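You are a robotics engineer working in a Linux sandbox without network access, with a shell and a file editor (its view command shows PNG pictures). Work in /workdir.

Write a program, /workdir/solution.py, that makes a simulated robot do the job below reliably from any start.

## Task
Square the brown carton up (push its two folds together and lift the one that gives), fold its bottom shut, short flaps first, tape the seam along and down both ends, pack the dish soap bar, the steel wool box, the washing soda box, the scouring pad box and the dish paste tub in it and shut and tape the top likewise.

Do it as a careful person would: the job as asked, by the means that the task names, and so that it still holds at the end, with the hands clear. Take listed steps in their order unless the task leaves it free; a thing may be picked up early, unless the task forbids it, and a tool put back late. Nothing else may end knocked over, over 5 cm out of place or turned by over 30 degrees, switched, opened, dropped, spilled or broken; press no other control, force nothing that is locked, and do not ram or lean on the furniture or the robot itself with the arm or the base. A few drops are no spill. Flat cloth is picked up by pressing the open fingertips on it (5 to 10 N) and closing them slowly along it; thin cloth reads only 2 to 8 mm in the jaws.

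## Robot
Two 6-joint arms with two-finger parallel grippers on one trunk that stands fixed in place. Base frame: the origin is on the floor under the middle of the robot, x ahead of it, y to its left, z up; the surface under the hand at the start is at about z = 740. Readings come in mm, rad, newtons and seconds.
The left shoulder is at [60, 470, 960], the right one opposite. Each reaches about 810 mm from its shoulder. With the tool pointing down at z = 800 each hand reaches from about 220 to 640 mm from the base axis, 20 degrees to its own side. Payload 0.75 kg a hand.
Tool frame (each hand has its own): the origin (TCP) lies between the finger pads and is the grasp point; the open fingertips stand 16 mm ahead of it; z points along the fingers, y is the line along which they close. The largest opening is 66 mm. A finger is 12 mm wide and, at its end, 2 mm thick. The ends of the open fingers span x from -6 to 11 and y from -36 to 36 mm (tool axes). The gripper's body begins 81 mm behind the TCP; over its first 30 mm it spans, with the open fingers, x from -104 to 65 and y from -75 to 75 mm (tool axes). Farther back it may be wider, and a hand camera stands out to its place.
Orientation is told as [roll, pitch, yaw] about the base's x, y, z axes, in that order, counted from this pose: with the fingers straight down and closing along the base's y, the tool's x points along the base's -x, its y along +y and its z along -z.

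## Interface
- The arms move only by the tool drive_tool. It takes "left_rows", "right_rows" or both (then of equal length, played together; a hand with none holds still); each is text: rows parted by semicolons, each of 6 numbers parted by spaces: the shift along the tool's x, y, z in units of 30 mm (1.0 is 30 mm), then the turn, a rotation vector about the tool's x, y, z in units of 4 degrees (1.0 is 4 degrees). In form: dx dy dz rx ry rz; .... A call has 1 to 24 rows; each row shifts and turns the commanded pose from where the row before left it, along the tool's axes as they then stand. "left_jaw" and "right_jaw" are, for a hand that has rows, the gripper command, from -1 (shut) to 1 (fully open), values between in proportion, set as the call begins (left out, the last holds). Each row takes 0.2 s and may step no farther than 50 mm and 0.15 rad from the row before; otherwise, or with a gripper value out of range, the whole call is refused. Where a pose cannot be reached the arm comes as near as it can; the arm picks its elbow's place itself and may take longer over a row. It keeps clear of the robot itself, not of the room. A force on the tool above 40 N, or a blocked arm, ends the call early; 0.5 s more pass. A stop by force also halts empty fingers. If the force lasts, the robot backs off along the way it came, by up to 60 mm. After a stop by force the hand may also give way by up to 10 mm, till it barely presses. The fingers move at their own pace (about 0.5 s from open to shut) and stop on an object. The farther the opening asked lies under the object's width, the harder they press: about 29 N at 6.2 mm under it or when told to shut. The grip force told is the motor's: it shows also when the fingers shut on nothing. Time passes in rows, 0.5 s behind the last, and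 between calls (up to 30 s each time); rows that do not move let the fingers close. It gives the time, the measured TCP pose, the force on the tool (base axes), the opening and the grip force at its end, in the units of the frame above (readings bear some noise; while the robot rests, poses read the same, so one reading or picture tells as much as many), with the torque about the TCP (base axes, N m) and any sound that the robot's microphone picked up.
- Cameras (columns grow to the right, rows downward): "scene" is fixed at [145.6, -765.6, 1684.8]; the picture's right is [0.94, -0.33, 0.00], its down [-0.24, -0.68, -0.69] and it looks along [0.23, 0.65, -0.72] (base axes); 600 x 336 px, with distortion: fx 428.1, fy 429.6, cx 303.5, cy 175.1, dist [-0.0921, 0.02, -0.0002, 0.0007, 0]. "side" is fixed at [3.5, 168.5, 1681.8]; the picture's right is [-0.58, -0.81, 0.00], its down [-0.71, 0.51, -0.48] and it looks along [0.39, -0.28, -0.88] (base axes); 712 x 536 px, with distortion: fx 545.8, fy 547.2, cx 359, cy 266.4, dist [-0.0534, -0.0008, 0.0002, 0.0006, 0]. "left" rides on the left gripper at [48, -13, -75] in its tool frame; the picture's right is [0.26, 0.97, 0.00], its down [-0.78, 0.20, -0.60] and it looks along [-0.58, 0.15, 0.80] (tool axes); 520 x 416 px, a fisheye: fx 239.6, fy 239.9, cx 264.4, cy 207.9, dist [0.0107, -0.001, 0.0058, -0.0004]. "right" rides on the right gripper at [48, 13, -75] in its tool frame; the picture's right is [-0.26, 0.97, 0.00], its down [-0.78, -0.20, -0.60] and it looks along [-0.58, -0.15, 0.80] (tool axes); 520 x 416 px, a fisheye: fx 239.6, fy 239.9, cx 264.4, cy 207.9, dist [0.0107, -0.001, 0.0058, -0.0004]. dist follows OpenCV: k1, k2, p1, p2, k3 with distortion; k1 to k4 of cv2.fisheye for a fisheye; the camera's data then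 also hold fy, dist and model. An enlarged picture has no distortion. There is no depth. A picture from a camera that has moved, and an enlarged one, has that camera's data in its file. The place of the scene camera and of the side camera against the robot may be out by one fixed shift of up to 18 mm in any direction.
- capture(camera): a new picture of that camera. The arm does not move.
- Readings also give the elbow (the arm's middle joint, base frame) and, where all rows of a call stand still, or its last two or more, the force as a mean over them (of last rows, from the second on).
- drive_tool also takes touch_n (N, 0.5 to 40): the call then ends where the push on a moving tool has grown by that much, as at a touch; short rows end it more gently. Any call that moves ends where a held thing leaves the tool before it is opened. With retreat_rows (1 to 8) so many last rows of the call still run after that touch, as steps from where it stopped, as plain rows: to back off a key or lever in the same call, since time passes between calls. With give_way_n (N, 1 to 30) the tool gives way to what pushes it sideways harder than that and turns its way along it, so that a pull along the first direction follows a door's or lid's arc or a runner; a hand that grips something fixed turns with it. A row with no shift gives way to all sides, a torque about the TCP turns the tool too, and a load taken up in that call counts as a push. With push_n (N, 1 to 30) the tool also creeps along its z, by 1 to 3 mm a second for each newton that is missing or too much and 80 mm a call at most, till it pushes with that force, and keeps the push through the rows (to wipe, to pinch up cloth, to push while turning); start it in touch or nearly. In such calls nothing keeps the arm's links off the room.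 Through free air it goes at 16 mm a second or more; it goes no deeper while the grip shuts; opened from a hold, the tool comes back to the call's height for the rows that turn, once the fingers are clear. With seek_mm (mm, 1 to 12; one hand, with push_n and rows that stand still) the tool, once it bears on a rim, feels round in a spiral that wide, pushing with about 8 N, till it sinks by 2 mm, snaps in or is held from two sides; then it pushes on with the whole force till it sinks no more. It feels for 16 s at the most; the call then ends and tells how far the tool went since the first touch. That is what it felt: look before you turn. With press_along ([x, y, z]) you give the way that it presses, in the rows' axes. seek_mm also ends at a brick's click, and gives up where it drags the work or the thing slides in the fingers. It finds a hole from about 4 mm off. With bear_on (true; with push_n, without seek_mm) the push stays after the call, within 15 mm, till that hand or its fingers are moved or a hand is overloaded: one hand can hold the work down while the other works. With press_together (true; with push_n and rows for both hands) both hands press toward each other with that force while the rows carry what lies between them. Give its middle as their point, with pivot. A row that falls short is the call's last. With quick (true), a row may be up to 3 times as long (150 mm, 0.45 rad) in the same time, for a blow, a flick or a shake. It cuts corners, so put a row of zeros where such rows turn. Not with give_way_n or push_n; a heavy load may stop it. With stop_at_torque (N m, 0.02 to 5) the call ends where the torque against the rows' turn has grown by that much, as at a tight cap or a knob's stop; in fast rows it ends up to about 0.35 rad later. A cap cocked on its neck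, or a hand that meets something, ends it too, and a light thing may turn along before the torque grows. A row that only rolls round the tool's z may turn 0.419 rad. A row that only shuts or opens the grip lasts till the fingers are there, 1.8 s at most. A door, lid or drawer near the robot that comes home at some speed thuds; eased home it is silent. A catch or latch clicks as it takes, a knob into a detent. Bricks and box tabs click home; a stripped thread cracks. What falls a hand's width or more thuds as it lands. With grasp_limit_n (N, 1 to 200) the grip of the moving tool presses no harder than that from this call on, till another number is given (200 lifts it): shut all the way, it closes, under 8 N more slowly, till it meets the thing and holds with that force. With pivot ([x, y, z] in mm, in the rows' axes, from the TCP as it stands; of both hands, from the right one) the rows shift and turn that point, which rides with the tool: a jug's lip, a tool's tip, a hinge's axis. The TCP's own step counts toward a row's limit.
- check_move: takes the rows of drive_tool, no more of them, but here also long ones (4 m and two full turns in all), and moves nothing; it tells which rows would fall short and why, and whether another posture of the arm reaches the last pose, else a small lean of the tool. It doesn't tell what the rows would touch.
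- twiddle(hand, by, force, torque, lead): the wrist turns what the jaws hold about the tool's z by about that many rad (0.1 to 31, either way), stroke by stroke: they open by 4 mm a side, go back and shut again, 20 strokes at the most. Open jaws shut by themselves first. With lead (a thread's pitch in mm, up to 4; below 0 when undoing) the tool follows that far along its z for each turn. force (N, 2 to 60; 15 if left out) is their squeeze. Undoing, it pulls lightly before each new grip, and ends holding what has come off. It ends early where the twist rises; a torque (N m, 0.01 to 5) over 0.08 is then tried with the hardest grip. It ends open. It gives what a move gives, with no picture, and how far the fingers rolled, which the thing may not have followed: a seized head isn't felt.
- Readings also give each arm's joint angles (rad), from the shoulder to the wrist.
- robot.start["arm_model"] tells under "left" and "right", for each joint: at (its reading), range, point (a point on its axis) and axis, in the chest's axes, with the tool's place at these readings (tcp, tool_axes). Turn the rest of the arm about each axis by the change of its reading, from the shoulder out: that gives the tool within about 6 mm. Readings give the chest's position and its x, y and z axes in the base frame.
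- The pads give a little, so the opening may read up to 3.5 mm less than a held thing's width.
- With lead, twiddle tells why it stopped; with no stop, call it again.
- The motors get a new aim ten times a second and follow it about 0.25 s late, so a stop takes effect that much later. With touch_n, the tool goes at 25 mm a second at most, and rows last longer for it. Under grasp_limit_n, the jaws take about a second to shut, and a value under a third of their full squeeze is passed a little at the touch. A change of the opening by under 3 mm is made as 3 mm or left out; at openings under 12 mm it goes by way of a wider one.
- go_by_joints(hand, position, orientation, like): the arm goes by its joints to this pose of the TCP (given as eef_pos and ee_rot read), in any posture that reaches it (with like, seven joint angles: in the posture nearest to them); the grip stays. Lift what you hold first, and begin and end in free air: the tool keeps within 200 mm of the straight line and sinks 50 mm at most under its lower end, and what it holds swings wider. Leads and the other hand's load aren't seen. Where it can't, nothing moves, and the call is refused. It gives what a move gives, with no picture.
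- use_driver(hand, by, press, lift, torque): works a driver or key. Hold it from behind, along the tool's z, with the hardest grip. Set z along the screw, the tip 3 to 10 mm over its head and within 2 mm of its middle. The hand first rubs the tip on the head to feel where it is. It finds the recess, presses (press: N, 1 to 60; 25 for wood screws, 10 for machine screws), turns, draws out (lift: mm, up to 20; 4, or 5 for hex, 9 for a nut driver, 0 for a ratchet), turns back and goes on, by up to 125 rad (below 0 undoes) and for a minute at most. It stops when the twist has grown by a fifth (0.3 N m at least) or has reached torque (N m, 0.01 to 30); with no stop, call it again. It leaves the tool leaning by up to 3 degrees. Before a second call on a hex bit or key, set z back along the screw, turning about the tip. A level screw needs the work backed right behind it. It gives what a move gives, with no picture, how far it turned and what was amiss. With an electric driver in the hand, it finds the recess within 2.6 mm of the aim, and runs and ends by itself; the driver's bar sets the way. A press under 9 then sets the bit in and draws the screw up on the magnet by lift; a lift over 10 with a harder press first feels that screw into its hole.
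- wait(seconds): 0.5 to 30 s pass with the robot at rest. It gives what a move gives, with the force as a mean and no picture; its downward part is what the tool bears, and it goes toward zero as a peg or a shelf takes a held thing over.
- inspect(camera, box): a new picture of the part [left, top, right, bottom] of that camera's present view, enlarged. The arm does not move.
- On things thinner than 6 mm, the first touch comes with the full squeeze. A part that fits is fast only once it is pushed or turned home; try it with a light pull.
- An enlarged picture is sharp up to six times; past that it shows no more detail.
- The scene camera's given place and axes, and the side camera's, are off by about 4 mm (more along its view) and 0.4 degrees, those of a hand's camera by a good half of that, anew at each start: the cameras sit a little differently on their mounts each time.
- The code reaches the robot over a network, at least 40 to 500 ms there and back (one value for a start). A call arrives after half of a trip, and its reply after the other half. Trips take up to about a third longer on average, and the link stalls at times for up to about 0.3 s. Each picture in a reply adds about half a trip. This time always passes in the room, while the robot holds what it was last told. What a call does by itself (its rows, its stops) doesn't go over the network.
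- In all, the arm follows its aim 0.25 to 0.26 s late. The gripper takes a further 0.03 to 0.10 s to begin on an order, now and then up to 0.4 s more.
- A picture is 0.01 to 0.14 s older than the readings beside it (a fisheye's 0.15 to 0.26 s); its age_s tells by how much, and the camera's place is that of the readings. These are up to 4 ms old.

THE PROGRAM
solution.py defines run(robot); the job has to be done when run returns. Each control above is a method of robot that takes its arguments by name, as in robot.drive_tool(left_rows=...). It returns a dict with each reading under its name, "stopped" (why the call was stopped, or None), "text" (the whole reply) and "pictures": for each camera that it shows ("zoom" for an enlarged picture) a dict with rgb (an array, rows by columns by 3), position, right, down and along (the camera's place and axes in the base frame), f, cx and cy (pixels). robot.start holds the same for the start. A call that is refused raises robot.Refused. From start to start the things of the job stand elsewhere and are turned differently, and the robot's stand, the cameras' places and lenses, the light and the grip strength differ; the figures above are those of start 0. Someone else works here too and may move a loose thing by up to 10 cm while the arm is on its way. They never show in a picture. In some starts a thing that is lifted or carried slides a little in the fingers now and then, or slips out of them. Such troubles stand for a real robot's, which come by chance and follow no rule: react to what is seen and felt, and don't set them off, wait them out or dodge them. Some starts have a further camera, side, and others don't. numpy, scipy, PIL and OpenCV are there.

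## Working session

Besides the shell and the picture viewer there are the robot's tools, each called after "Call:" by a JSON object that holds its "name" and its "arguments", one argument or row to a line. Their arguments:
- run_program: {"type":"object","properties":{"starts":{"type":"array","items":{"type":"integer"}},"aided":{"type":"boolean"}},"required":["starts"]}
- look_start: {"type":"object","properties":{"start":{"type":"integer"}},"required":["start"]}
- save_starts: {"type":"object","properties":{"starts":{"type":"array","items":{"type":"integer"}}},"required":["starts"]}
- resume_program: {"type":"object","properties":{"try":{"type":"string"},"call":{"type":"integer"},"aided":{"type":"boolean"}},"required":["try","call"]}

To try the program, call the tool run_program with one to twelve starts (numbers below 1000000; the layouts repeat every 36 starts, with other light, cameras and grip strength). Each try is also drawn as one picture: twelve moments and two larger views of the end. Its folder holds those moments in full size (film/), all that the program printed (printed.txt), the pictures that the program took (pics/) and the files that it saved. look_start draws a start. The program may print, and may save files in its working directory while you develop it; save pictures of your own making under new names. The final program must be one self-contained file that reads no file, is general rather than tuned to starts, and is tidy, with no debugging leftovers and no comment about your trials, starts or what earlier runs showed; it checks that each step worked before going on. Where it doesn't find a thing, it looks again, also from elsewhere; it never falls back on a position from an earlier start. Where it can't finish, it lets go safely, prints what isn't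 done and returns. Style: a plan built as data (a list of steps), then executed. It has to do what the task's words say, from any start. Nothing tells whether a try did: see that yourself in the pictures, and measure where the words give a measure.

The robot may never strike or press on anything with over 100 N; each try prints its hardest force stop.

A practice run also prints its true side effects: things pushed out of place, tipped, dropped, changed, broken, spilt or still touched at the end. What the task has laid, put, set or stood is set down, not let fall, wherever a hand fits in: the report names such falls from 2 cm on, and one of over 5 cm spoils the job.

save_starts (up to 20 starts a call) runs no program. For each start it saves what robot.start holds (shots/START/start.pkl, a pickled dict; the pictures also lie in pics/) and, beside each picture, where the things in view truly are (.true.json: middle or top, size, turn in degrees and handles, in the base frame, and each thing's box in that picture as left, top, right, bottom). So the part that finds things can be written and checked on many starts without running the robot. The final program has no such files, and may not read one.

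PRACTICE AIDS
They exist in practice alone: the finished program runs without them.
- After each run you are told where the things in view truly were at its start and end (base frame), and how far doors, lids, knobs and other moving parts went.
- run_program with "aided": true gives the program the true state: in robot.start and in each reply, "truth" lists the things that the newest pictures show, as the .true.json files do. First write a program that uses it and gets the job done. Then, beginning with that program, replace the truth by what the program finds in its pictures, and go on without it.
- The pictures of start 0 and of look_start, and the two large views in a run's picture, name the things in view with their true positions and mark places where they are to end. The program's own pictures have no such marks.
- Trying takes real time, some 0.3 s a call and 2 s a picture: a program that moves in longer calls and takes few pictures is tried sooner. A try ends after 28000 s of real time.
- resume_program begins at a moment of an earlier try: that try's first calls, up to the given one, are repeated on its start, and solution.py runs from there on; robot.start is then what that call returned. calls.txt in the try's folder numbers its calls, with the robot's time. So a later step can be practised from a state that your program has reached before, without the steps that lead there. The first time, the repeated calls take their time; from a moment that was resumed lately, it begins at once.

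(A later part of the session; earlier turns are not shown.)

```bash
cd /workdir && cat src/m_job.py
```

```text
# ---------------------------------------------------------------- the carton
# The carton is a Spot headed along its seam, toward its left end; its across points to the near side.

PLUS_EDGE, MINUS_EDGE = vec(9, 0, 16), vec(-3, 0, 16)  # the two corners of a fingertip
HOLD_DOWN = 12                                         # N; a fingertip that presses much harder digs into the board
TAPING_YAW = 137                                       # at this heading the right arm can follow the whole seam


class Job:
    """What is known about the table as the work goes on."""

    def __init__(self, robot):
        self.rig = Rig(robot)
        self.eyes = Eyes(self.rig)
        self.box = self.hinge = self.gun = self.gun_home = self.held = None
        self.flaps = UPRIGHT
        self.goods = {}

    def goods_corners(self):
        return np.concatenate([np.zeros((0, 3))] + [corners_of(solids(good.shape(), at)) for good, at in self.goods.items()])

    def beside_goods(self, yaw, gap, nearest, x=None):
        """A place for the carton that leaves the gap to the goods on the table."""
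        spot = Spot(vec(x or max(345, self.eyes.table_near + 92), nearest), yaw)
        while (abs(spot.local(self.goods_corners())[:, :2]) < vec(HALF_LENGTH, HALF_WIDTH) + gap).all(1).any():
            spot = Spot(spot.centre + 3 * Y, yaw)
        return spot

    def station(self, yaw):
        return Spot(self.beside_goods(TAPING_YAW, 18, 35).centre, yaw)

    def see_box(self, guess, flaps, hands=HANDS):
        self.box, self.flaps = self.eyes.standing(guess, self.hinge, flaps, hands)

    def lane(self):
        """The carton's seam, headed the way the tape is laid; its across points to the far side."""
        return Spot(self.box.centre, self.box.yaw - 180)

    def note(self, tag, **where):
        pass


def find_goods(job, carton_shape):
    job.goods.update(job.eyes.goods(GOODS, solids(carton_shape, job.box) + solids(gun_bulk(), job.gun)))
    job.rig.park()


def survey(job):
    job.box, job.gun = job.eyes.survey()
    job.gun_home = job.gun
    find_goods(job, lying_carton(2))


def slide_box(job, goal, top, newtons):
    """Slide the carton to the goal under a fingertip of each hand."""
    rig, start = job.rig, job.box

    def press(share, lift, force=0):
        def stage(side):
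            here, ahead = (start.toward(goal, part).at(side * 88, 0, top + lift) for part in (share, share + 0.1))
            drag = 0.35 * capped(ahead - here, 1) * (share > 0)
            out = start.toward(goal, 0.5).at(side * 88, 0, 0) - at_height(rig.arms[HANDS[side < 0]].shoulder, 0)
            near = np.interp(np.linalg.norm(out), [380, 500], [1, 0])
            return way(here, pointing(side * (35 * near - 50), 60 + 22 * near), force * (drag - Z))
        return stage

    rig.both(press(0, 120), press(0, 25), jaws={"left": 0, "right": 0})
    rig.both(press(0, 2), press(0, -2, newtons), step=10, hold=1)
    rig.both(*[press(share, -2, newtons) for share in np.linspace(0.1, 1, 6)], step=10, hold=2)
    short = {hand: at_height(capped(rig.lag(hand), 12), 0) for hand in HANDS}
    rig.move(*[[shifted(rig.aim(hand), -short[hand])] for hand in HANDS], step=5, hold=1)
    rig.both(press(1, 10), press(1, 60), step=20)


def line_up(job):
    """Bring the flat carton to where both hands can get at its folds, first nudging goods aside that crowd the right one."""
    goal = Spot(vec(408, job.eyes.table_left - 202), 90)
    corners = goal.local(job.goods_corners())
    if ((corners[:, 0] > -204) & (abs(corners[:, 1]) < 50)).any():
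        aside = Spot(goal.at(-42, 0, 0), 90)
        slide_box(job, aside, TABLE + 10, 8)
        job.box = job.eyes.flat_carton(aside)
        find_goods(job, lying_carton(2))
    for _ in range(4):
        if job.box.near(goal, 8, 3):
            return
        slide_box(job, goal, TABLE + 10, 8)
        job.box = job.eyes.flat_carton(goal)
    raise Trouble("the flat carton could not be lined up")


def leaning(flat, degrees):
    return tool_frame(flat.along * sin(degrees) - Z * cos(degrees), flat.across)


def left_fold(angle):
    """The carton is made to slide to the right as it opens, to leave the left hand room."""
    return 171 - 64 * np.clip((angle - 15) / 70, 0, 1)


def at_folds(flat, angle, leans, newtons=0, gap=0, down=0):
    """Waypoints of both hands, a corner of the fingertips at either fold, with the short walls at that angle."""
    foot = flat.at(left_fold(angle), 0, TABLE + BOARD)
    corner = foot - (200 + 142 * cos(angle)) * flat.along + 142 * sin(angle) * Z
    bite, inward = np.interp(angle, [12, 45, 90], [1, 8, 5]) - gap, unit(foot - corner)
    left, right = np.interp(angle, [35, 75], [leans[0], 42]), np.interp(angle, [35, 90], [leans[1], 35])
    return (way(at_height(foot - bite * flat.along, TABLE + 12 * sin(left) - 2), leaning(flat, -left),
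                -newtons * flat.along - (3 + newtons / 7) * Z, PLUS_EDGE),
            way(corner + bite * inward - down * Z, leaning(flat, right), newtons * inward, MINUS_EDGE))


def raise_walls(job, flat, fold, leans, newtons):
    """Push the two folds together and lift the right one till the walls stand square. Tells whether they do."""
    rig, first = job.rig, fold if fold > 10 else -1

    def follow(angles, step):
        return rig.move(*zip(*[at_folds(flat, angle, leans, np.interp(angle, [15, 45], [newtons, 2]), 0, np.interp(angle, [70, 88], [0, 18]))
                               for angle in angles]), step=step)

    def span():
        return np.linalg.norm(rig.tip("left", PLUS_EDGE) - rig.tip("right", MINUS_EDGE))

    def diagonal(angle):
        return np.hypot(200 + 140 * cos(angle), 140 * sin(angle))

    outside, proof = at_folds(flat, first, leans, gap=10 if first < 0 else 20), max(33, fold + 15)
    rig.move(*[[shifted(waypoint, 160 * Z), shifted(waypoint, 45 * Z)] for waypoint in outside], jaws={"left": 50, "right": 50})
    rig.settle(*HANDS)
    rig.move(*zip(outside), step=10, hold=1)
    gripped = rig.move(*zip(at_folds(flat, first, leans)), step=4) and follow([first] * 2, 4)
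    expected = min(span() - diagonal(first), 0) + diagonal(proof)
    job.note("squeezed")
    if gripped and follow([*np.arange(first, 14, 0.6), *np.linspace(max(14, first), proof, 7)], 8) and -9 < span() - expected < 6:
        job.note("proof")
        return (follow(np.linspace(proof, 88, 10), 8) and rig.go("right", at_folds(flat, 90, leans, 0, 0, 30)[1], step=8)
                and rig.lag("right")[2] > 15)
    job.note("no proof")
    rig.move(*zip(at_folds(flat, max(8, first), leans, gap=-4), at_folds(flat, max(8, first), leans, gap=14)), step=8)
    return False


def bend_creases(rig, flat):
    """While the right hand holds the carton square, the left takes over and bends it past square, so that it stays."""
    def on_top(angle, down):
        return way(flat.at(-47 - 140 * cos(angle), 0, TABLE + 7 + 140 * sin(angle) - down), leaning(flat, -28), point=MINUS_EDGE)

    foot, corner = (*rig.aim("left")[:2], NO_PUSH), at_folds(flat, 94, (42, 35))[1]
    rig.go("left", shifted(foot, 40 * flat.along + 15 * Z), shifted(foot, 150 * flat.along + 100 * Z), step=15)
    rig.go("left", way(flat.at(240, 0, 960), leaning(flat, -28)), on_top(96, -60), on_top(96, -10))
    rig.go("left", on_top(96, 22), step=8)
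    rig.go("right", shifted(corner, -12 * Z), shifted(corner, 25 * Z - 15 * flat.along), step=8)
    rig.go("right", shifted(corner, 110 * Z - 160 * flat.along))
    rig.go("left", *[on_top(*stage) for stage in ((100, 22), (110, 20), (116, 18), (124, 14), (132, 11), (138, 10))], step=6)
    rig.wait(12)
    rig.go("left", *[on_top(*stage) for stage in ((130, 4), (120, 2), (110, 0), (100, -4), (94, -10), (100, -30))], step=8)
    rig.go("left", on_top(120, -110))


def square_up(job):
    rig, fold = job.rig, 0
    for leans, newtons in (((16, 30), 20), ((16, 34), 19), ((14, 27), 22), ((19, 32), 17), ((15, 30), 15)):
        if fold <= 10:
            line_up(job)
        flat = job.box if fold <= 10 else Spot(job.box.at(101 + 70 * cos(fold) - left_fold(fold), 0, 0), job.box.yaw)
        opened = raise_walls(job, flat, fold, leans, newtons)
        job.note("up")
        if opened:
            bend_creases(rig, flat)
        else:
            rig.move(*[[way(rig.tip(hand) + 25 * side * flat.along + 70 * Z, rig.aim(hand)[1])] for hand, side in SIDES.items()], step=12)
        job.box, fold = job.eyes.tube(flat, (90, 65, 40, 2) if opened else (2, 20, 40))
        if fold > 80:
            return
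    raise Trouble("the carton could not be squared up")


def stand_bottom_up(job):
    """Pinch the upper bottom flap of the lying tube, and swing it up till the tube stands."""
    rig, start, goal = job.rig, job.box, job.station(90)
    aside = np.clip(60 - start.centre[1], -40, 20)

    def pinching(share, lift=0, back=0):
        spot, rolled = start.toward(goal, share), 90 * share
        swung = turn(spot.along, rolled)
        middle = spot.at(0, 0, TABLE + HALF_WIDTH * cos(rolled) + HALF_HEIGHT * sin(rolled) + lift)
        dip = 20 * (1 - share)
        R = swung @ tool_frame(heading(spot.yaw - 118) * cos(dip) - Z * sin(dip), Z)
        return way(middle + swung @ (aside * spot.along + 96 * spot.across + 71.75 * Z) - back * R[:, 2], R)

    rig.go("left", shifted(pinching(0, 0, 50), 110 * Z), pinching(0, 0, 45), jaw=36)
    rig.settle("left")
    rig.go("left", pinching(0), step=10)
    rig.settle("left")
    rig.grip("left", 0)
    job.note("pinched")
    rig.go("left", pinching(0, 18), *[pinching(share, 18) for share in np.linspace(0.1, 1, 10)], step=14, spin=5)
    rig.go("left", pinching(1, 4), pinching(1, -4), step=6, hold=1)
    rig.grip("left", 36)
    rig.go("left", pinching(1, 50, 15), step=15)
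    job.hinge = ON_FLAPS
    job.see_box(goal, UPRIGHT)


def on_flap(hinge, out, R, angle, reach, bite=0, newtons=0):
    """A waypoint with the fingertips on the outside of a flap at that angle, that far from its hinge."""
    normal = out * cos(angle) + Z * sin(angle)
    return way(hinge + reach * (Z * cos(angle) - out * sin(angle)) + (3 - bite) * normal, R, -newtons * normal)


def on_short_flap(job, side, angle, bite=0, newtons=0, reach=36, t=0):
    out, lean = side * job.box.along, np.interp(angle, [60, 120], [25, 10])
    return on_flap(job.box.at(side * 101.75, t, job.hinge - BOARD), out,
                   tool_frame(-Z * cos(lean) - out * sin(lean), job.box.along), angle, reach, bite, newtons)


def push_short_flaps_level(job, t=0):
    def pushing(angle, bite=0, newtons=0, reach=36):
        return lambda side: on_short_flap(job, side, angle, bite, newtons, reach, t)

    job.rig.both(pushing(0, -30, reach=110), pushing(0, -15), jaws={"left": 0, "right": 0})
    job.rig.settle(*HANDS)
    job.rig.both(pushing(0), pushing(15, 0, 3), *[pushing(angle, 0, 4) for angle in (30, 45, 60, 75, 90)], step=8, hold=1)


def fold_short_flaps(job):
    """Push both short flaps well past level, so that they spring back only to level."""
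    def pushing(angle, bite=0, newtons=0):
        return lambda side: on_short_flap(job, side, angle, bite, newtons)

    push_short_flaps_level(job)
    job.rig.both(*[pushing(angle, 0, 4) for angle in (105, 120, 135)], pushing(140, 4, 10), step=8, hold=1)
    job.note("over")
    job.rig.wait(12)
    job.rig.both(*[pushing(angle, -4) for angle in (120, 100, 80)], pushing(70, -90), step=12)
    job.see_box(job.box, (0, 89, 0, 89))


def fold_short_flaps_on_goods(job):
    """Only the left flap has room to go past level; the right one is held down till the near long flap traps it."""
    rig, box = job.rig, job.box

    def near_flap(angle, bite=0, newtons=0, reach=54):
        return on_flap(box.at(60, 71.75, job.hinge), box.across, pointing(box.yaw - 180, 55), angle, reach, bite, newtons)

    push_short_flaps_level(job, -25)
    rig.go("right", on_short_flap(job, -1, 102, 1, 14, t=-25), step=8, hold=1)
    rig.go("left", *[on_short_flap(job, 1, angle, 0, 4, t=-25) for angle in (105, 120, 135)],
           on_short_flap(job, 1, 142, 3, 8, t=-25), step=8, hold=1)
    job.note("over")
    rig.wait(12)
    rig.go("left", *[on_short_flap(job, 1, angle, -4, t=-25) for angle in (120, 100, 80)],
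           on_short_flap(job, 1, 70, -100, t=-25), step=12)
    rig.go("left", near_flap(0, -30, reach=115), near_flap(0, -18))
    rig.settle("left")
    job.note("behind")
    rig.go("left", near_flap(0), *[near_flap(angle, 0, 6) for angle in (15, 30, 45, 60, 75, 88)], step=8, hold=1)
    job.note("trapped")
    rig.wait(6)
    rig.move([near_flap(60, -8), near_flap(45, -80)],
             [on_short_flap(job, -1, 80, -4, t=-25), on_short_flap(job, -1, 70, -100, t=-25)], step=15)
    job.see_box(box, (0, 88, 50, 88))


def take_far_flap(job, goal):
    """The left hand pinches the far long flap and takes the carton to the goal by it."""
    rig, start = job.rig, job.box

    def pinching(share, z):
        spot = start.toward(goal, share)
        return way(spot.at(30, -71.75, job.hinge + z), tool_frame(-0.45 * spot.along - Z, -spot.across))

    rig.go("left", pinching(0, 95), jaw=36)
    rig.settle("left")
    rig.go("left", pinching(0, 40), step=15)
    rig.settle("left")
    rig.grip("left", 0)
    rig.go("left", *[pinching(share, 41) for share in np.linspace(0.1, 1, 10)], step=14, hold=1)
    rig.settle("left")
    job.box = goal
    job.note("turned")


def let_flap_go(job):
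    p, R, _ = job.rig.aim("left")
    job.rig.go("left", (p, R, NO_PUSH), jaw=36, hold=2)
    job.rig.shift("left", -65 * R[:, 2])


def bring_box(job, goal):
    for _ in range(3):
        if job.box.near(goal, 14, 6):
            return
        take_far_flap(job, goal)
        let_flap_go(job)
        job.see_box(goal, job.flaps)
    raise Trouble("the carton could not be put in place")


def on_lid(job, s, t, lift, newtons=0, slant=72):
    lane = job.lane()
    return way(lane.at(s, t, job.hinge + lift), on_edge(lane.yaw - slant, 45, -1), -newtons * Z)


def hold_lid(job, slant):
    """The left hand, holding both long flaps down, swivels on its fingertip."""
    job.rig.go("left", on_lid(job, 55, -9, 2, HOLD_DOWN, slant), step=8, spin=4, hold=1)


def fold_long_flaps(job):
    """Turn the carton for taping and fold its long flaps. The left hand ends up holding both down."""
    rig = job.rig

    def pushing(hand, angle, bite=0, newtons=0, reach=54):
        lane, side = job.lane(), SIDES[hand]
        R = on_lid(job, 0, 0, 0)[1] if hand == "left" else pointing(lane.yaw + 90, 45)
        return on_flap(lane.at(11 + 41 * side, side * 71.75, job.hinge), side * lane.across, R, angle, reach, bite, newtons)

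    def fold(hand, start):
        rig.go(hand, pushing(hand, 0, -35, reach=110), pushing(hand, start, -15), jaw=0)
        rig.settle(hand)
        rig.go(hand, pushing(hand, start), *[pushing(hand, angle, 0, 7) for angle in np.arange(start + 12, 80, 13)],
               pushing(hand, 90, 0, HOLD_DOWN + 2), step=7, hold=1)
        job.note(hand + " folded")

    near = job.flaps[2]
    take_far_flap(job, job.station(TAPING_YAW))
    p, R, _ = rig.aim("left")
    rig.go("left", way(p + R @ TIP - 3 * Z, R, -10 * Z), hold=1)
    fold("right", max(0, near - 10))
    job.box = Spot(job.box.centre + job.box.across * (rig.lag("left") @ job.box.across), job.box.yaw)
    let_flap_go(job)
    job.see_box(job.box, (0, 90, 90, 90), ["left"])
    fold("left", 0)
    rig.go("left", on_lid(job, 53, 17, 7), on_lid(job, 55, -9, 9), on_lid(job, 55, -9, 2, HOLD_DOWN), step=8, hold=1)
    rig.go("right", pushing("right", 90, -14), pushing("right", 60, -90), step=15)
    hold_lid(job, 45)
    job.note("held")
    job.see_box(job.box, SHUT, ["right"])
    if min(job.flaps[0], job.flaps[2]) < 72:
        raise Trouble("the long flaps did not go down")


def turn_over(job):
    """Squeeze the end walls between the fingertips, lift the carton and roll it half a turn."""
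    rig, x = job.rig, max(370, job.eyes.table_near + 95)
    square = Spot(vec(x, job.station(90).centre[1]), 89)
    for _ in range(4):
        if job.box.near(square, 15, 5):
            break
        slide_box(job, square, ON_FLAPS + BOARD, 7)
        job.see_box(square, SHUT)
    start, goal = job.box, job.beside_goods(90, 18, 10, x)

    def squeezing(share, lift, gap=-2, newtons=10):
        spot = start.toward(goal, share)

        def stage(side):
            R = on_edge(spot.yaw, 30)
            if side > 0:
                R = pointing(spot.yaw - 180, 0) @ about_z(np.radians(90 + 180 * share))
            return way(spot.at(side * (HALF_LENGTH + gap), 0, 828 + lift), R, -side * newtons * spot.along)
        return stage

    rig.both(squeezing(0, 130, 40, 0), squeezing(0, 0, 15, 0), jaws={"left": 50, "right": 0})
    rig.settle(*HANDS)
    rig.both(squeezing(0, 0, 2, 0), squeezing(0, 0), step=5, hold=1)
    job.note("squeezed")
    rig.both(squeezing(0, 40), step=10)
    job.note("lifted")
    rig.both(*[squeezing(share, 40) for share in np.linspace(0.1, 0.5, 5)], hold=1)
    job.note("half")
    rig.both(*[squeezing(share, 40) for share in np.linspace(0.6, 1, 5)], hold=3)
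    job.note("rolled")
    rig.both(squeezing(1, 8), squeezing(1, -2), step=6, hold=1)
    job.note("set")
    rig.both(squeezing(1, 0, 10, 0), squeezing(1, 20, 40, 0), squeezing(1, 150, 60, 0), step=20)
    job.hinge = ON_BOTTOM
    job.see_box(goal, UPRIGHT)
```

```bash
cd /workdir && cat src/n_gun.py src/o_pack.py src/z_plan.py
```

```text
# ---------------------------------------------------------------- the tape gun

END_GRIP, MID_GRIP = -165, -113                        # places along the handle


def on_handle(gun, s, dip, lift=0):
    return way(gun.at(s, HANDLE_SIDE, 768 + lift), pointing(gun.yaw, dip))


def see_gun(job, guess, hand="right"):
    job.gun = job.eyes.gun(guess, hand, job.hinge + 110 if job.hinge else 860)


def drag(rig, hand, touch, slide, R, newtons):
    """Press a fingertip on a thing's top and slide the thing over the table."""
    back = 110 * Z - 60 * unit(at_height(R[:, 2], 0))
    rig.go(hand, way(touch + back, R), way(touch + 25 * Z, R), jaw=0)
    rig.settle(hand)
    rig.go(hand, way(touch + 3 * Z, R), way(touch - 2 * Z, R, -newtons * Z), step=6, hold=1)
    rig.go(hand, way(touch - 2 * Z + slide, R, newtons * (0.5 * unit(slide) - Z)), step=6, hold=1)
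    rig.go(hand, way(touch + slide + 20 * Z, R), way(touch + slide + back, R), step=20)


def drag_gun(job, goal):
    """The left hand drags the gun by its hub, if it reaches that far."""
    arm, slide = job.rig.arms["left"], goal.centre - job.gun.centre
    offset = max((at_height(gun.centre - arm.shoulder, 0) for gun in (job.gun, goal)), key=np.linalg.norm)
    touch = job.gun.at(0, 0, 797) - unit(offset) * np.clip(np.linalg.norm(offset) - 730, 0, 28)
    R = on_edge(bearing(offset), 46)
    if not all(arm.reaches(way(place, R), 588) for place in (touch, touch + slide)):
        return False
    job.rig.park("right")
    drag(job.rig, "left", touch, slide, R, 7)
    see_gun(job, goal, "left")
    job.rig.park("left")
    return True


def draw_gun_nearer(job):
    """Where the right hand cannot get round the handle, the left drags the gun toward it."""
    def beyond(gun):
        return np.hypot(*(gun.at(HANDLE_END, HANDLE_SIDE, 0) - job.rig.arms["right"].shoulder)[:2]) - 705

    for _ in range(3):
        goal = job.gun
        while beyond(goal) > 0:
            goal = Spot(goal.centre - (vec(4, 1, 0) if goal.centre[0] > 610 else 4 * Y), goal.yaw)
        if beyond(job.gun) < 15 or not drag_gun(job, goal):
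            return


def swing_handle(job, yaw):
    """Hook a finger round the end of the handle and swing the gun about its roll."""
    rig, gun, side = job.rig, job.gun, np.sign(job.gun.yaw - yaw)

    def hooked(angle, slack=0, lift=0):
        corner = Spot(gun.centre, angle).at(HANDLE_END, HANDLE_SIDE - 10 * side, 772 + lift)
        for ease in np.linspace(0, 1, 11):
            azimuth, dip = min(angle, 62) - 24 * ease, 48 - 16 * ease
            if side < 0:
                azimuth = min(angle, 70) - 20 * ease
            waypoint = way(corner + 12 * heading(azimuth if side > 0 else angle) + side * (31 - slack) * heading(azimuth + 90),
                           pointing(azimuth, dip))
            if rig.arms["right"].reaches(waypoint, 572 + 16 * ease):
                break
        return waypoint

    rig.go("right", shifted(hooked(gun.yaw, 10), vec(-40, -40, 110)), hooked(gun.yaw, 10, 35), jaw=66)
    rig.settle("right")
    rig.go("right", hooked(gun.yaw, 10), step=10)
    rig.go("right", *[hooked(angle) for angle in np.linspace(gun.yaw, yaw, 6)], step=8, hold=1)
    job.note("swung", at=gun.at(-60, 0, 780))
    rig.go("right", hooked(yaw, 15), shifted(hooked(yaw, 15), vec(-25, -25, 90)), step=20)
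    see_gun(job, Spot(gun.centre, yaw))


def take_handle(job, s, dip):
    rig, gun = job.rig, job.gun
    rig.go("right", shifted(on_handle(gun, s, dip), 130 * Z - 50 * gun.along), on_handle(gun, s, dip, 35), jaw=56)
    rig.settle("right")
    rig.go("right", on_handle(gun, s, dip), step=10)
    rig.settle("right")
    rig.grip("right", 0)
    job.note("gripped", at=gun.at(-60, 0, 780))


def let_handle_go(job):
    p, R, _ = job.rig.aim("right")
    job.rig.go("right", (p, R, NO_PUSH), jaw=56, hold=2)
    job.rig.go("right", (p + 45 * Z - 15 * R[:, 2], R, NO_PUSH), (p + 120 * Z - 60 * R[:, 2], R, NO_PUSH), step=20)


def handle_dip(job, gun, s):
    """The steepest dip at which the right hand reaches that place on the handle, if any."""
    return next((dip for dip in range(48, 35, -2) if job.rig.arms["right"].reaches(on_handle(gun, s, dip), 580)), None)


def slide_gun(job, goal):
    """Take the gun by the end of its handle and slide it over the table."""
    start = job.gun
    take_handle(job, END_GRIP, handle_dip(job, start, END_GRIP))
    stages = [start.toward(goal, share) for share in np.linspace(0.25, 1, 4)]
    job.rig.go("right", *[on_handle(gun, END_GRIP, handle_dip(job, gun, END_GRIP) or 36, 2) for gun in stages],
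               step=8, spin=3, hold=1)
    let_handle_go(job)
    see_gun(job, goal)


def lay_gun_ready(job):
    """Bring the gun to lie so that the right hand can take the middle of its handle."""
    arm = job.rig.arms["right"]
    see_gun(job, job.gun)
    for _ in range(6):
        gun = job.gun
        if gun.yaw < 72 and arm.reaches(on_handle(gun, MID_GRIP, 47), 562):
            return
        if gun.yaw < 72 and handle_dip(job, gun, END_GRIP):
            while not arm.reaches(on_handle(gun, MID_GRIP, 47), 550):
                gun = Spot(gun.at(-4, 0, 0), gun.yaw)
            slide_gun(job, gun)
        else:
            swing_handle(job, min(62, gun.yaw - 8))
    raise Trouble("the tape gun could not be brought within reach")


def make_gun_ready(job):
    lay_gun_ready(job)
    job.rig.park()


def take_gun(job):
    """Lift the gun by its handle and let it swing plumb between the fingers."""
    rig = job.rig
    lay_gun_ready(job)
    take_handle(job, MID_GRIP, 47)
    gun, hanging = job.gun, job.lane().at(215, -90, 1075)
    pivot = gun.local(rig.tip("right", TIP - 3 * Z))
    rig.go("right", *[way(gun.at(MID_GRIP - back, HANDLE_SIDE, z), pointing(gun.yaw, dip), carried * Z)
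                      for back, z, dip, carried in ((12, 790, 47, 3), (45, 880, 46, 3), (85, 1000, 42, 5), (105, 1050, 38, 5))],
           way(hanging, pointing(job.box.yaw - 90, 28 if job.hinge == ON_FLAPS else 35), 5 * Z), step=10, spin=3, hold=3)
    rig.grip("right", 0, grasp_limit_n=14)
    hold_lid(job, 72)
    rig.grip("right", 0, grasp_limit_n=200)
    rig.arms["right"].trim = np.zeros(6)
    R = rig.pose("right")[1]
    down = unit(R.T @ -Z * [1, 0, 1])
    axes = np.c_[down, Y, np.cross(down, Y)]
    job.held = job.eyes.held_gun(TIP - 3 * Z - axes @ vec(pivot[0], HANDLE_SIDE, pivot[2]), axes)
    job.note("plumb", at=hanging - 100 * Z)


def rolling(job, s, z, lean, forward=0, up=0, t=0):
    """A waypoint with the held gun's roller on the lane, the handle leaning forward and the roller pushing so."""
    lane, (origin, axes) = job.lane(), job.held
    along = -Z * cos(lean) - lane.along * sin(lean)
    R = np.c_[along, np.cross(lane.across, along), lane.across] @ axes.T
    p, R, push = way(lane.at(s, t, job.hinge + z), R, forward * lane.along + (up + 1) * Z, origin + axes @ ROLLER)
    return p, R, push + wrench(R, origin + axes @ GUN_WEIGHT_AT, 5 * Z)


def tape_seam(job):
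    """Roll the gun up the near end wall, along the seam and down the far end wall, and tear the tape off."""
    rig = job.rig

    def roll(*stages, step=5):
        """Tells how many rips of unrolling tape were heard."""
        rig.sounds = ""
        rig.go("right", *[rolling(job, *stage) for stage in stages], step=step, spin=3, hold=2)
        job.note("roll %d %d" % stages[-1][:2], at=job.lane().at(stages[-1][0], 0, job.hinge + 50), size=400)
        return rig.sounds.count("rip")

    def along_wall(end, first, *rest):
        """Press the roller on an end wall and run it through the heights, each with its lean."""
        for newtons in (6, 8, 10):
            pressed = end * (120 - 2 * newtons)
            rips = roll((end * 132, *first), (end * 120, *first), (pressed, *first, -end * newtons), step=7)
            if rips + roll(*[(pressed, *stage, -end * newtons, -2 * end) for stage in rest]):
                return

    def along_top(rips, *stages):
        """Press the roller on the lid and run it through the places, each with its lean."""
        for more in (0, 2, 4):
            if more:
                roll(*[(s, 24, lean) for s, lean in stages[::-1]], step=8)
            if roll(*[(s, 12 - 2 * more, lean, 2, -np.interp(lean, [25, 42], [10, 7]) - more) for s, lean in stages], step=6) >= rips:
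                return

    roll((150, 35, 15, 0, 0, -70), (-40, 35, 18, 0, 0, -60), (-142, 25, 18), (-136, -20, 12), step=15)
    rig.settle("right")
    along_wall(-1, (-53, 8), (-32, 12), (-12, 21))
    roll((-126, -8, 22), (-126, 28, 22), (-93, 26, 21), step=7)
    rig.settle("right")
    along_top(1, (-93, 21), (-45, 11))
    rig.go("left", on_lid(job, 55, -9, 18), on_lid(job, 45, 48, 18), on_lid(job, 45, 50, 2, 8), step=10, hold=1)
    along_top(2, (-45, 11), (-20, 12), (35, 26))
    along_top(2, (35, 26), (85, 40), (106, 45))
    roll((132, 12, 62))
    along_wall(1, (-10, 82), (-58, 82))
    roll((150, -50, 55), (215, -20, 20), step=8)
    rig.go("left", on_lid(job, 45, 50, 20), on_lid(job, 20, 110, 90), step=20)
    rig.park("left")
    job.flaps = SHUT


def lay_gun_down(job):
    """Stand the gun on its roller and let it lean over till it lies where it was taken."""
    rig, gun = job.rig, job.gun
    origin, axes = job.held
    length = np.linalg.norm((origin + axes @ ROLLER - TIP) * [1, 0, 1])
    hang = np.degrees(np.arctan2(axes[2, 0], axes[0, 0]))

    def lowering(ahead, height, dip, carried):
        return way(gun.at(MID_GRIP + ahead, HANDLE_SIDE, height), pointing(gun.yaw, dip), carried * Z)

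    def propped(tilt):
        return TABLE + 10 + length * cos(tilt) + 25 * sin(tilt)

    rig.go("right", lowering(-20, TABLE + length + 70, hang, 5), lowering(35, TABLE + length + 45, hang - 22, 5), step=12, spin=3)
    job.note("tilted", at=gun.at(-20, 0, 850))
    rig.go("right", lowering(45, propped(24), hang - 20, 4), step=6, spin=3, hold=1)
    job.note("standing", at=gun.at(-20, 0, 850))
    rig.go("right", lowering(0, propped(42), 10, 3), step=6, spin=3, hold=1)
    job.note("leaning", at=gun.at(-20, 0, 850))
    rig.go("right", lowering(0, 850, 28, 3), lowering(0, 800, 42, 3), lowering(0, 768, 47, 1), step=7, spin=3, hold=2)
    job.note("lying", at=gun.at(-20, 0, 800))
    let_handle_go(job)
    job.held = None
    see_gun(job, gun)


def check_tape(job):
    job.see_box(job.box, SHUT)
    views = job.eyes.from_aside(HANDS) + job.eyes.look("right", job.box.at(-60, 0, job.hinge), ((-45, 48, 280),), job.hinge + 60)
    job.rig.park()
    job.eyes.tape_on(views, job.box, job.hinge)


def put_gun_back(job):
    """Slide and swing the lying gun back to where it was found."""
    home = job.gun_home
    for _ in range(3):
        gun = job.gun
        back = Spot(home.centre, gun.yaw)
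        goal = next((gun.toward(back, share) for share in np.linspace(1, 0, 11)
                     if handle_dip(job, gun.toward(back, share), END_GRIP)), gun)
        if gun.yaw < 75 and not gun.near(goal, 15, 90):
            slide_gun(job, goal)
        if abs(job.gun.yaw - home.yaw) > 10:
            swing_handle(job, home.yaw)
        if not job.gun.near(home, 25, 90):
            drag_gun(job, Spot(home.centre, job.gun.yaw))
        if job.gun.near(home, 28, 14):
            return job.rig.park()
    raise Trouble("the tape gun is not quite back in its place")


# ---------------------------------------------------------------- the goods
# The hand fits into the carton only near its middle, leaning back, with its fingers closing along the seam.

CARRY_HEIGHT = 962


def grip_point(good):
    """How far beyond the middle of a good, and how far below its top, the fingers take it."""
    return (0, 13) if good.is_round else (good.size[0] / 2 - 14, 9)


def taking(good, spot, azimuth, lift=0):
    ahead, down = grip_point(good)
    return way(at_height(spot.centre, TABLE + good.size[2] - down + lift) + ahead * heading(azimuth),
               pointing(azimuth, 70 if good.is_round else 58))


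def in_box(box, s, t, z, dip, lean=0):
    return way(box.at(s, -t, z), turn(box.across, -lean) @ pointing(box.yaw - 90, dip))


def place_for_packing(job):
    """Turn the carton so that the right hand reaches into it over a long wall."""
    bring_box(job, job.beside_goods(180, 40, 0, max(310, job.eyes.table_near + 76)))


def pick(job, good):
    """Take one of the goods off the table, drawing it nearer first if need be."""
    rig, arm = job.rig, job.rig.arms["right"]
    for _ in range(6):
        others = solids(standing_carton(job.hinge, UPRIGHT), job.box) + solids(gun_bulk(), job.gun)
        others += [solid for other, spot in job.goods.items() if other is not good for solid in solids(other.shape(), spot)]
        spot = job.eyes.good(good, job.goods[good], others) if good in job.goods else None
        if not spot:
            job.goods.update(job.eyes.goods([good], others, 960))
            continue
        job.goods[good] = spot
        outward = bearing(spot.centre - arm.shoulder)
        azimuth = outward if good.is_round else outward + wrap(spot.yaw - outward - 10, 180) + 10
        nearer = next(mm for mm in range(0, 400, 5) if arm.reaches(shifted(taking(good, spot, azimuth, 30), -mm * heading(outward)), 578))
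        if nearer:
            slide, top = -(nearer + 15) * heading(outward), at_height(spot.centre, TABLE + good.size[2] + 2)
            drag(rig, "right", top, slide, on_edge(outward, 48), 4)
            job.goods[good] = Spot(spot.centre + slide, spot.yaw)
            continue
        back = -45 * heading(outward)
        rig.go("right", shifted(taking(good, spot, azimuth, 100), back), taking(good, spot, azimuth, 25), jaw=66)
        rig.settle("right")
        rig.go("right", taking(good, spot, azimuth), step=8)
        rig.settle("right")
        rig.grip("right", 0)
        job.note("taken", at=spot.at(0, 0, 800))
        if abs(rig.opening("right") - good.size[1] + 1.5) < 5:
            rig.go("right", taking(good, spot, azimuth, 45), shifted(taking(good, spot, azimuth, 120), back), step=15)
            del job.goods[good]
            return
        rig.grip("right", 66)
        rig.go("right", shifted(taking(good, spot, azimuth, 100), back))
    raise Trouble(f"the {good.name} could not be picked up")


def pack(job, good, s, t, z, dip):
    """Set one of the goods down in the carton, the fingertips at s along the seam, t beyond it and the height z."""
    rig = job.rig
    pick(job, good)
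    job.see_box(job.box, job.flaps, ["left"])
    box, lean, entry = job.box, 0.42 * s, max(68, dip + 2)
    outside = in_box(box, s / 4, -130, CARRY_HEIGHT, dip)
    descent = [in_box(box, s / 4, t - 30, CARRY_HEIGHT, dip), in_box(box, 0.7 * s, t - 22, 925, dip + 2, lean),
               in_box(box, 0.8 * s, t - 6, 885, entry - 2, lean), in_box(box, 0.85 * s, t - 3, 850, entry, lean),
               in_box(box, 0.95 * s, t, z + 15, dip + 1, lean)]
    rig.go("right", outside, descent[0], step=22, spin=6)
    rig.go("right", *descent[1:3], step=15, spin=4)
    rig.settle("right")
    job.note("over box")
    rig.go("right", *descent[3:], in_box(box, s, t, z, dip, lean), step=8, spin=3, hold=1)
    job.note("down")
    rig.grip("right", min(66, good.size[1] + 14))
    job.note("let go")
    rig.go("right", *descent[:2:-1], step=12)
    rig.go("right", *descent[2::-1], outside)


def place_for_closing(job):
    job.see_box(job.box, job.flaps)
    bring_box(job, Spot(vec(375, 10), 90))


# ---------------------------------------------------------------- the plan

PLAN = [
    ("look the table over", survey),
    ("line the flat carton up", line_up),
    ("draw the tape gun nearer", draw_gun_nearer),
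    ("square the carton up", square_up),
    ("stand it bottom up", stand_bottom_up),
    ("fold the short bottom flaps", fold_short_flaps),
    ("lay the tape gun ready", make_gun_ready),
    ("fold the long bottom flaps", fold_long_flaps),
    ("take the tape gun", take_gun),
    ("tape the bottom", tape_seam),
    ("lay the tape gun down", lay_gun_down),
    ("check the tape", check_tape),
    ("turn the carton over", turn_over),
    ("place it for packing", place_for_packing),
    ("pack the dish soap bar at the left end", pack, SOAP, 50, 42, 785, 60),
    ("pack the scouring pad box at the right end", pack, PADS, -50, 42, 787, 60),
    ("pack the washing soda box between them", pack, SODA, 0, 48, 780, 59),
    ("pack the steel wool box on the scouring pads", pack, WOOL, -54, 44, 825, 65),
    ("pack the dish paste tub on the washing soda", pack, TUB, -2, 29, 807, 72),
    ("place the carton for closing", place_for_closing),
    ("fold the short top flaps", fold_short_flaps_on_goods),
    ("fold the long top flaps", fold_long_flaps),
    ("take the tape gun again", take_gun),
    ("tape the top", tape_seam),
    ("lay the tape gun down again", lay_gun_down),
    ("check the tape again", check_tape),
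    ("put the tape gun back", put_gun_back),
]
```

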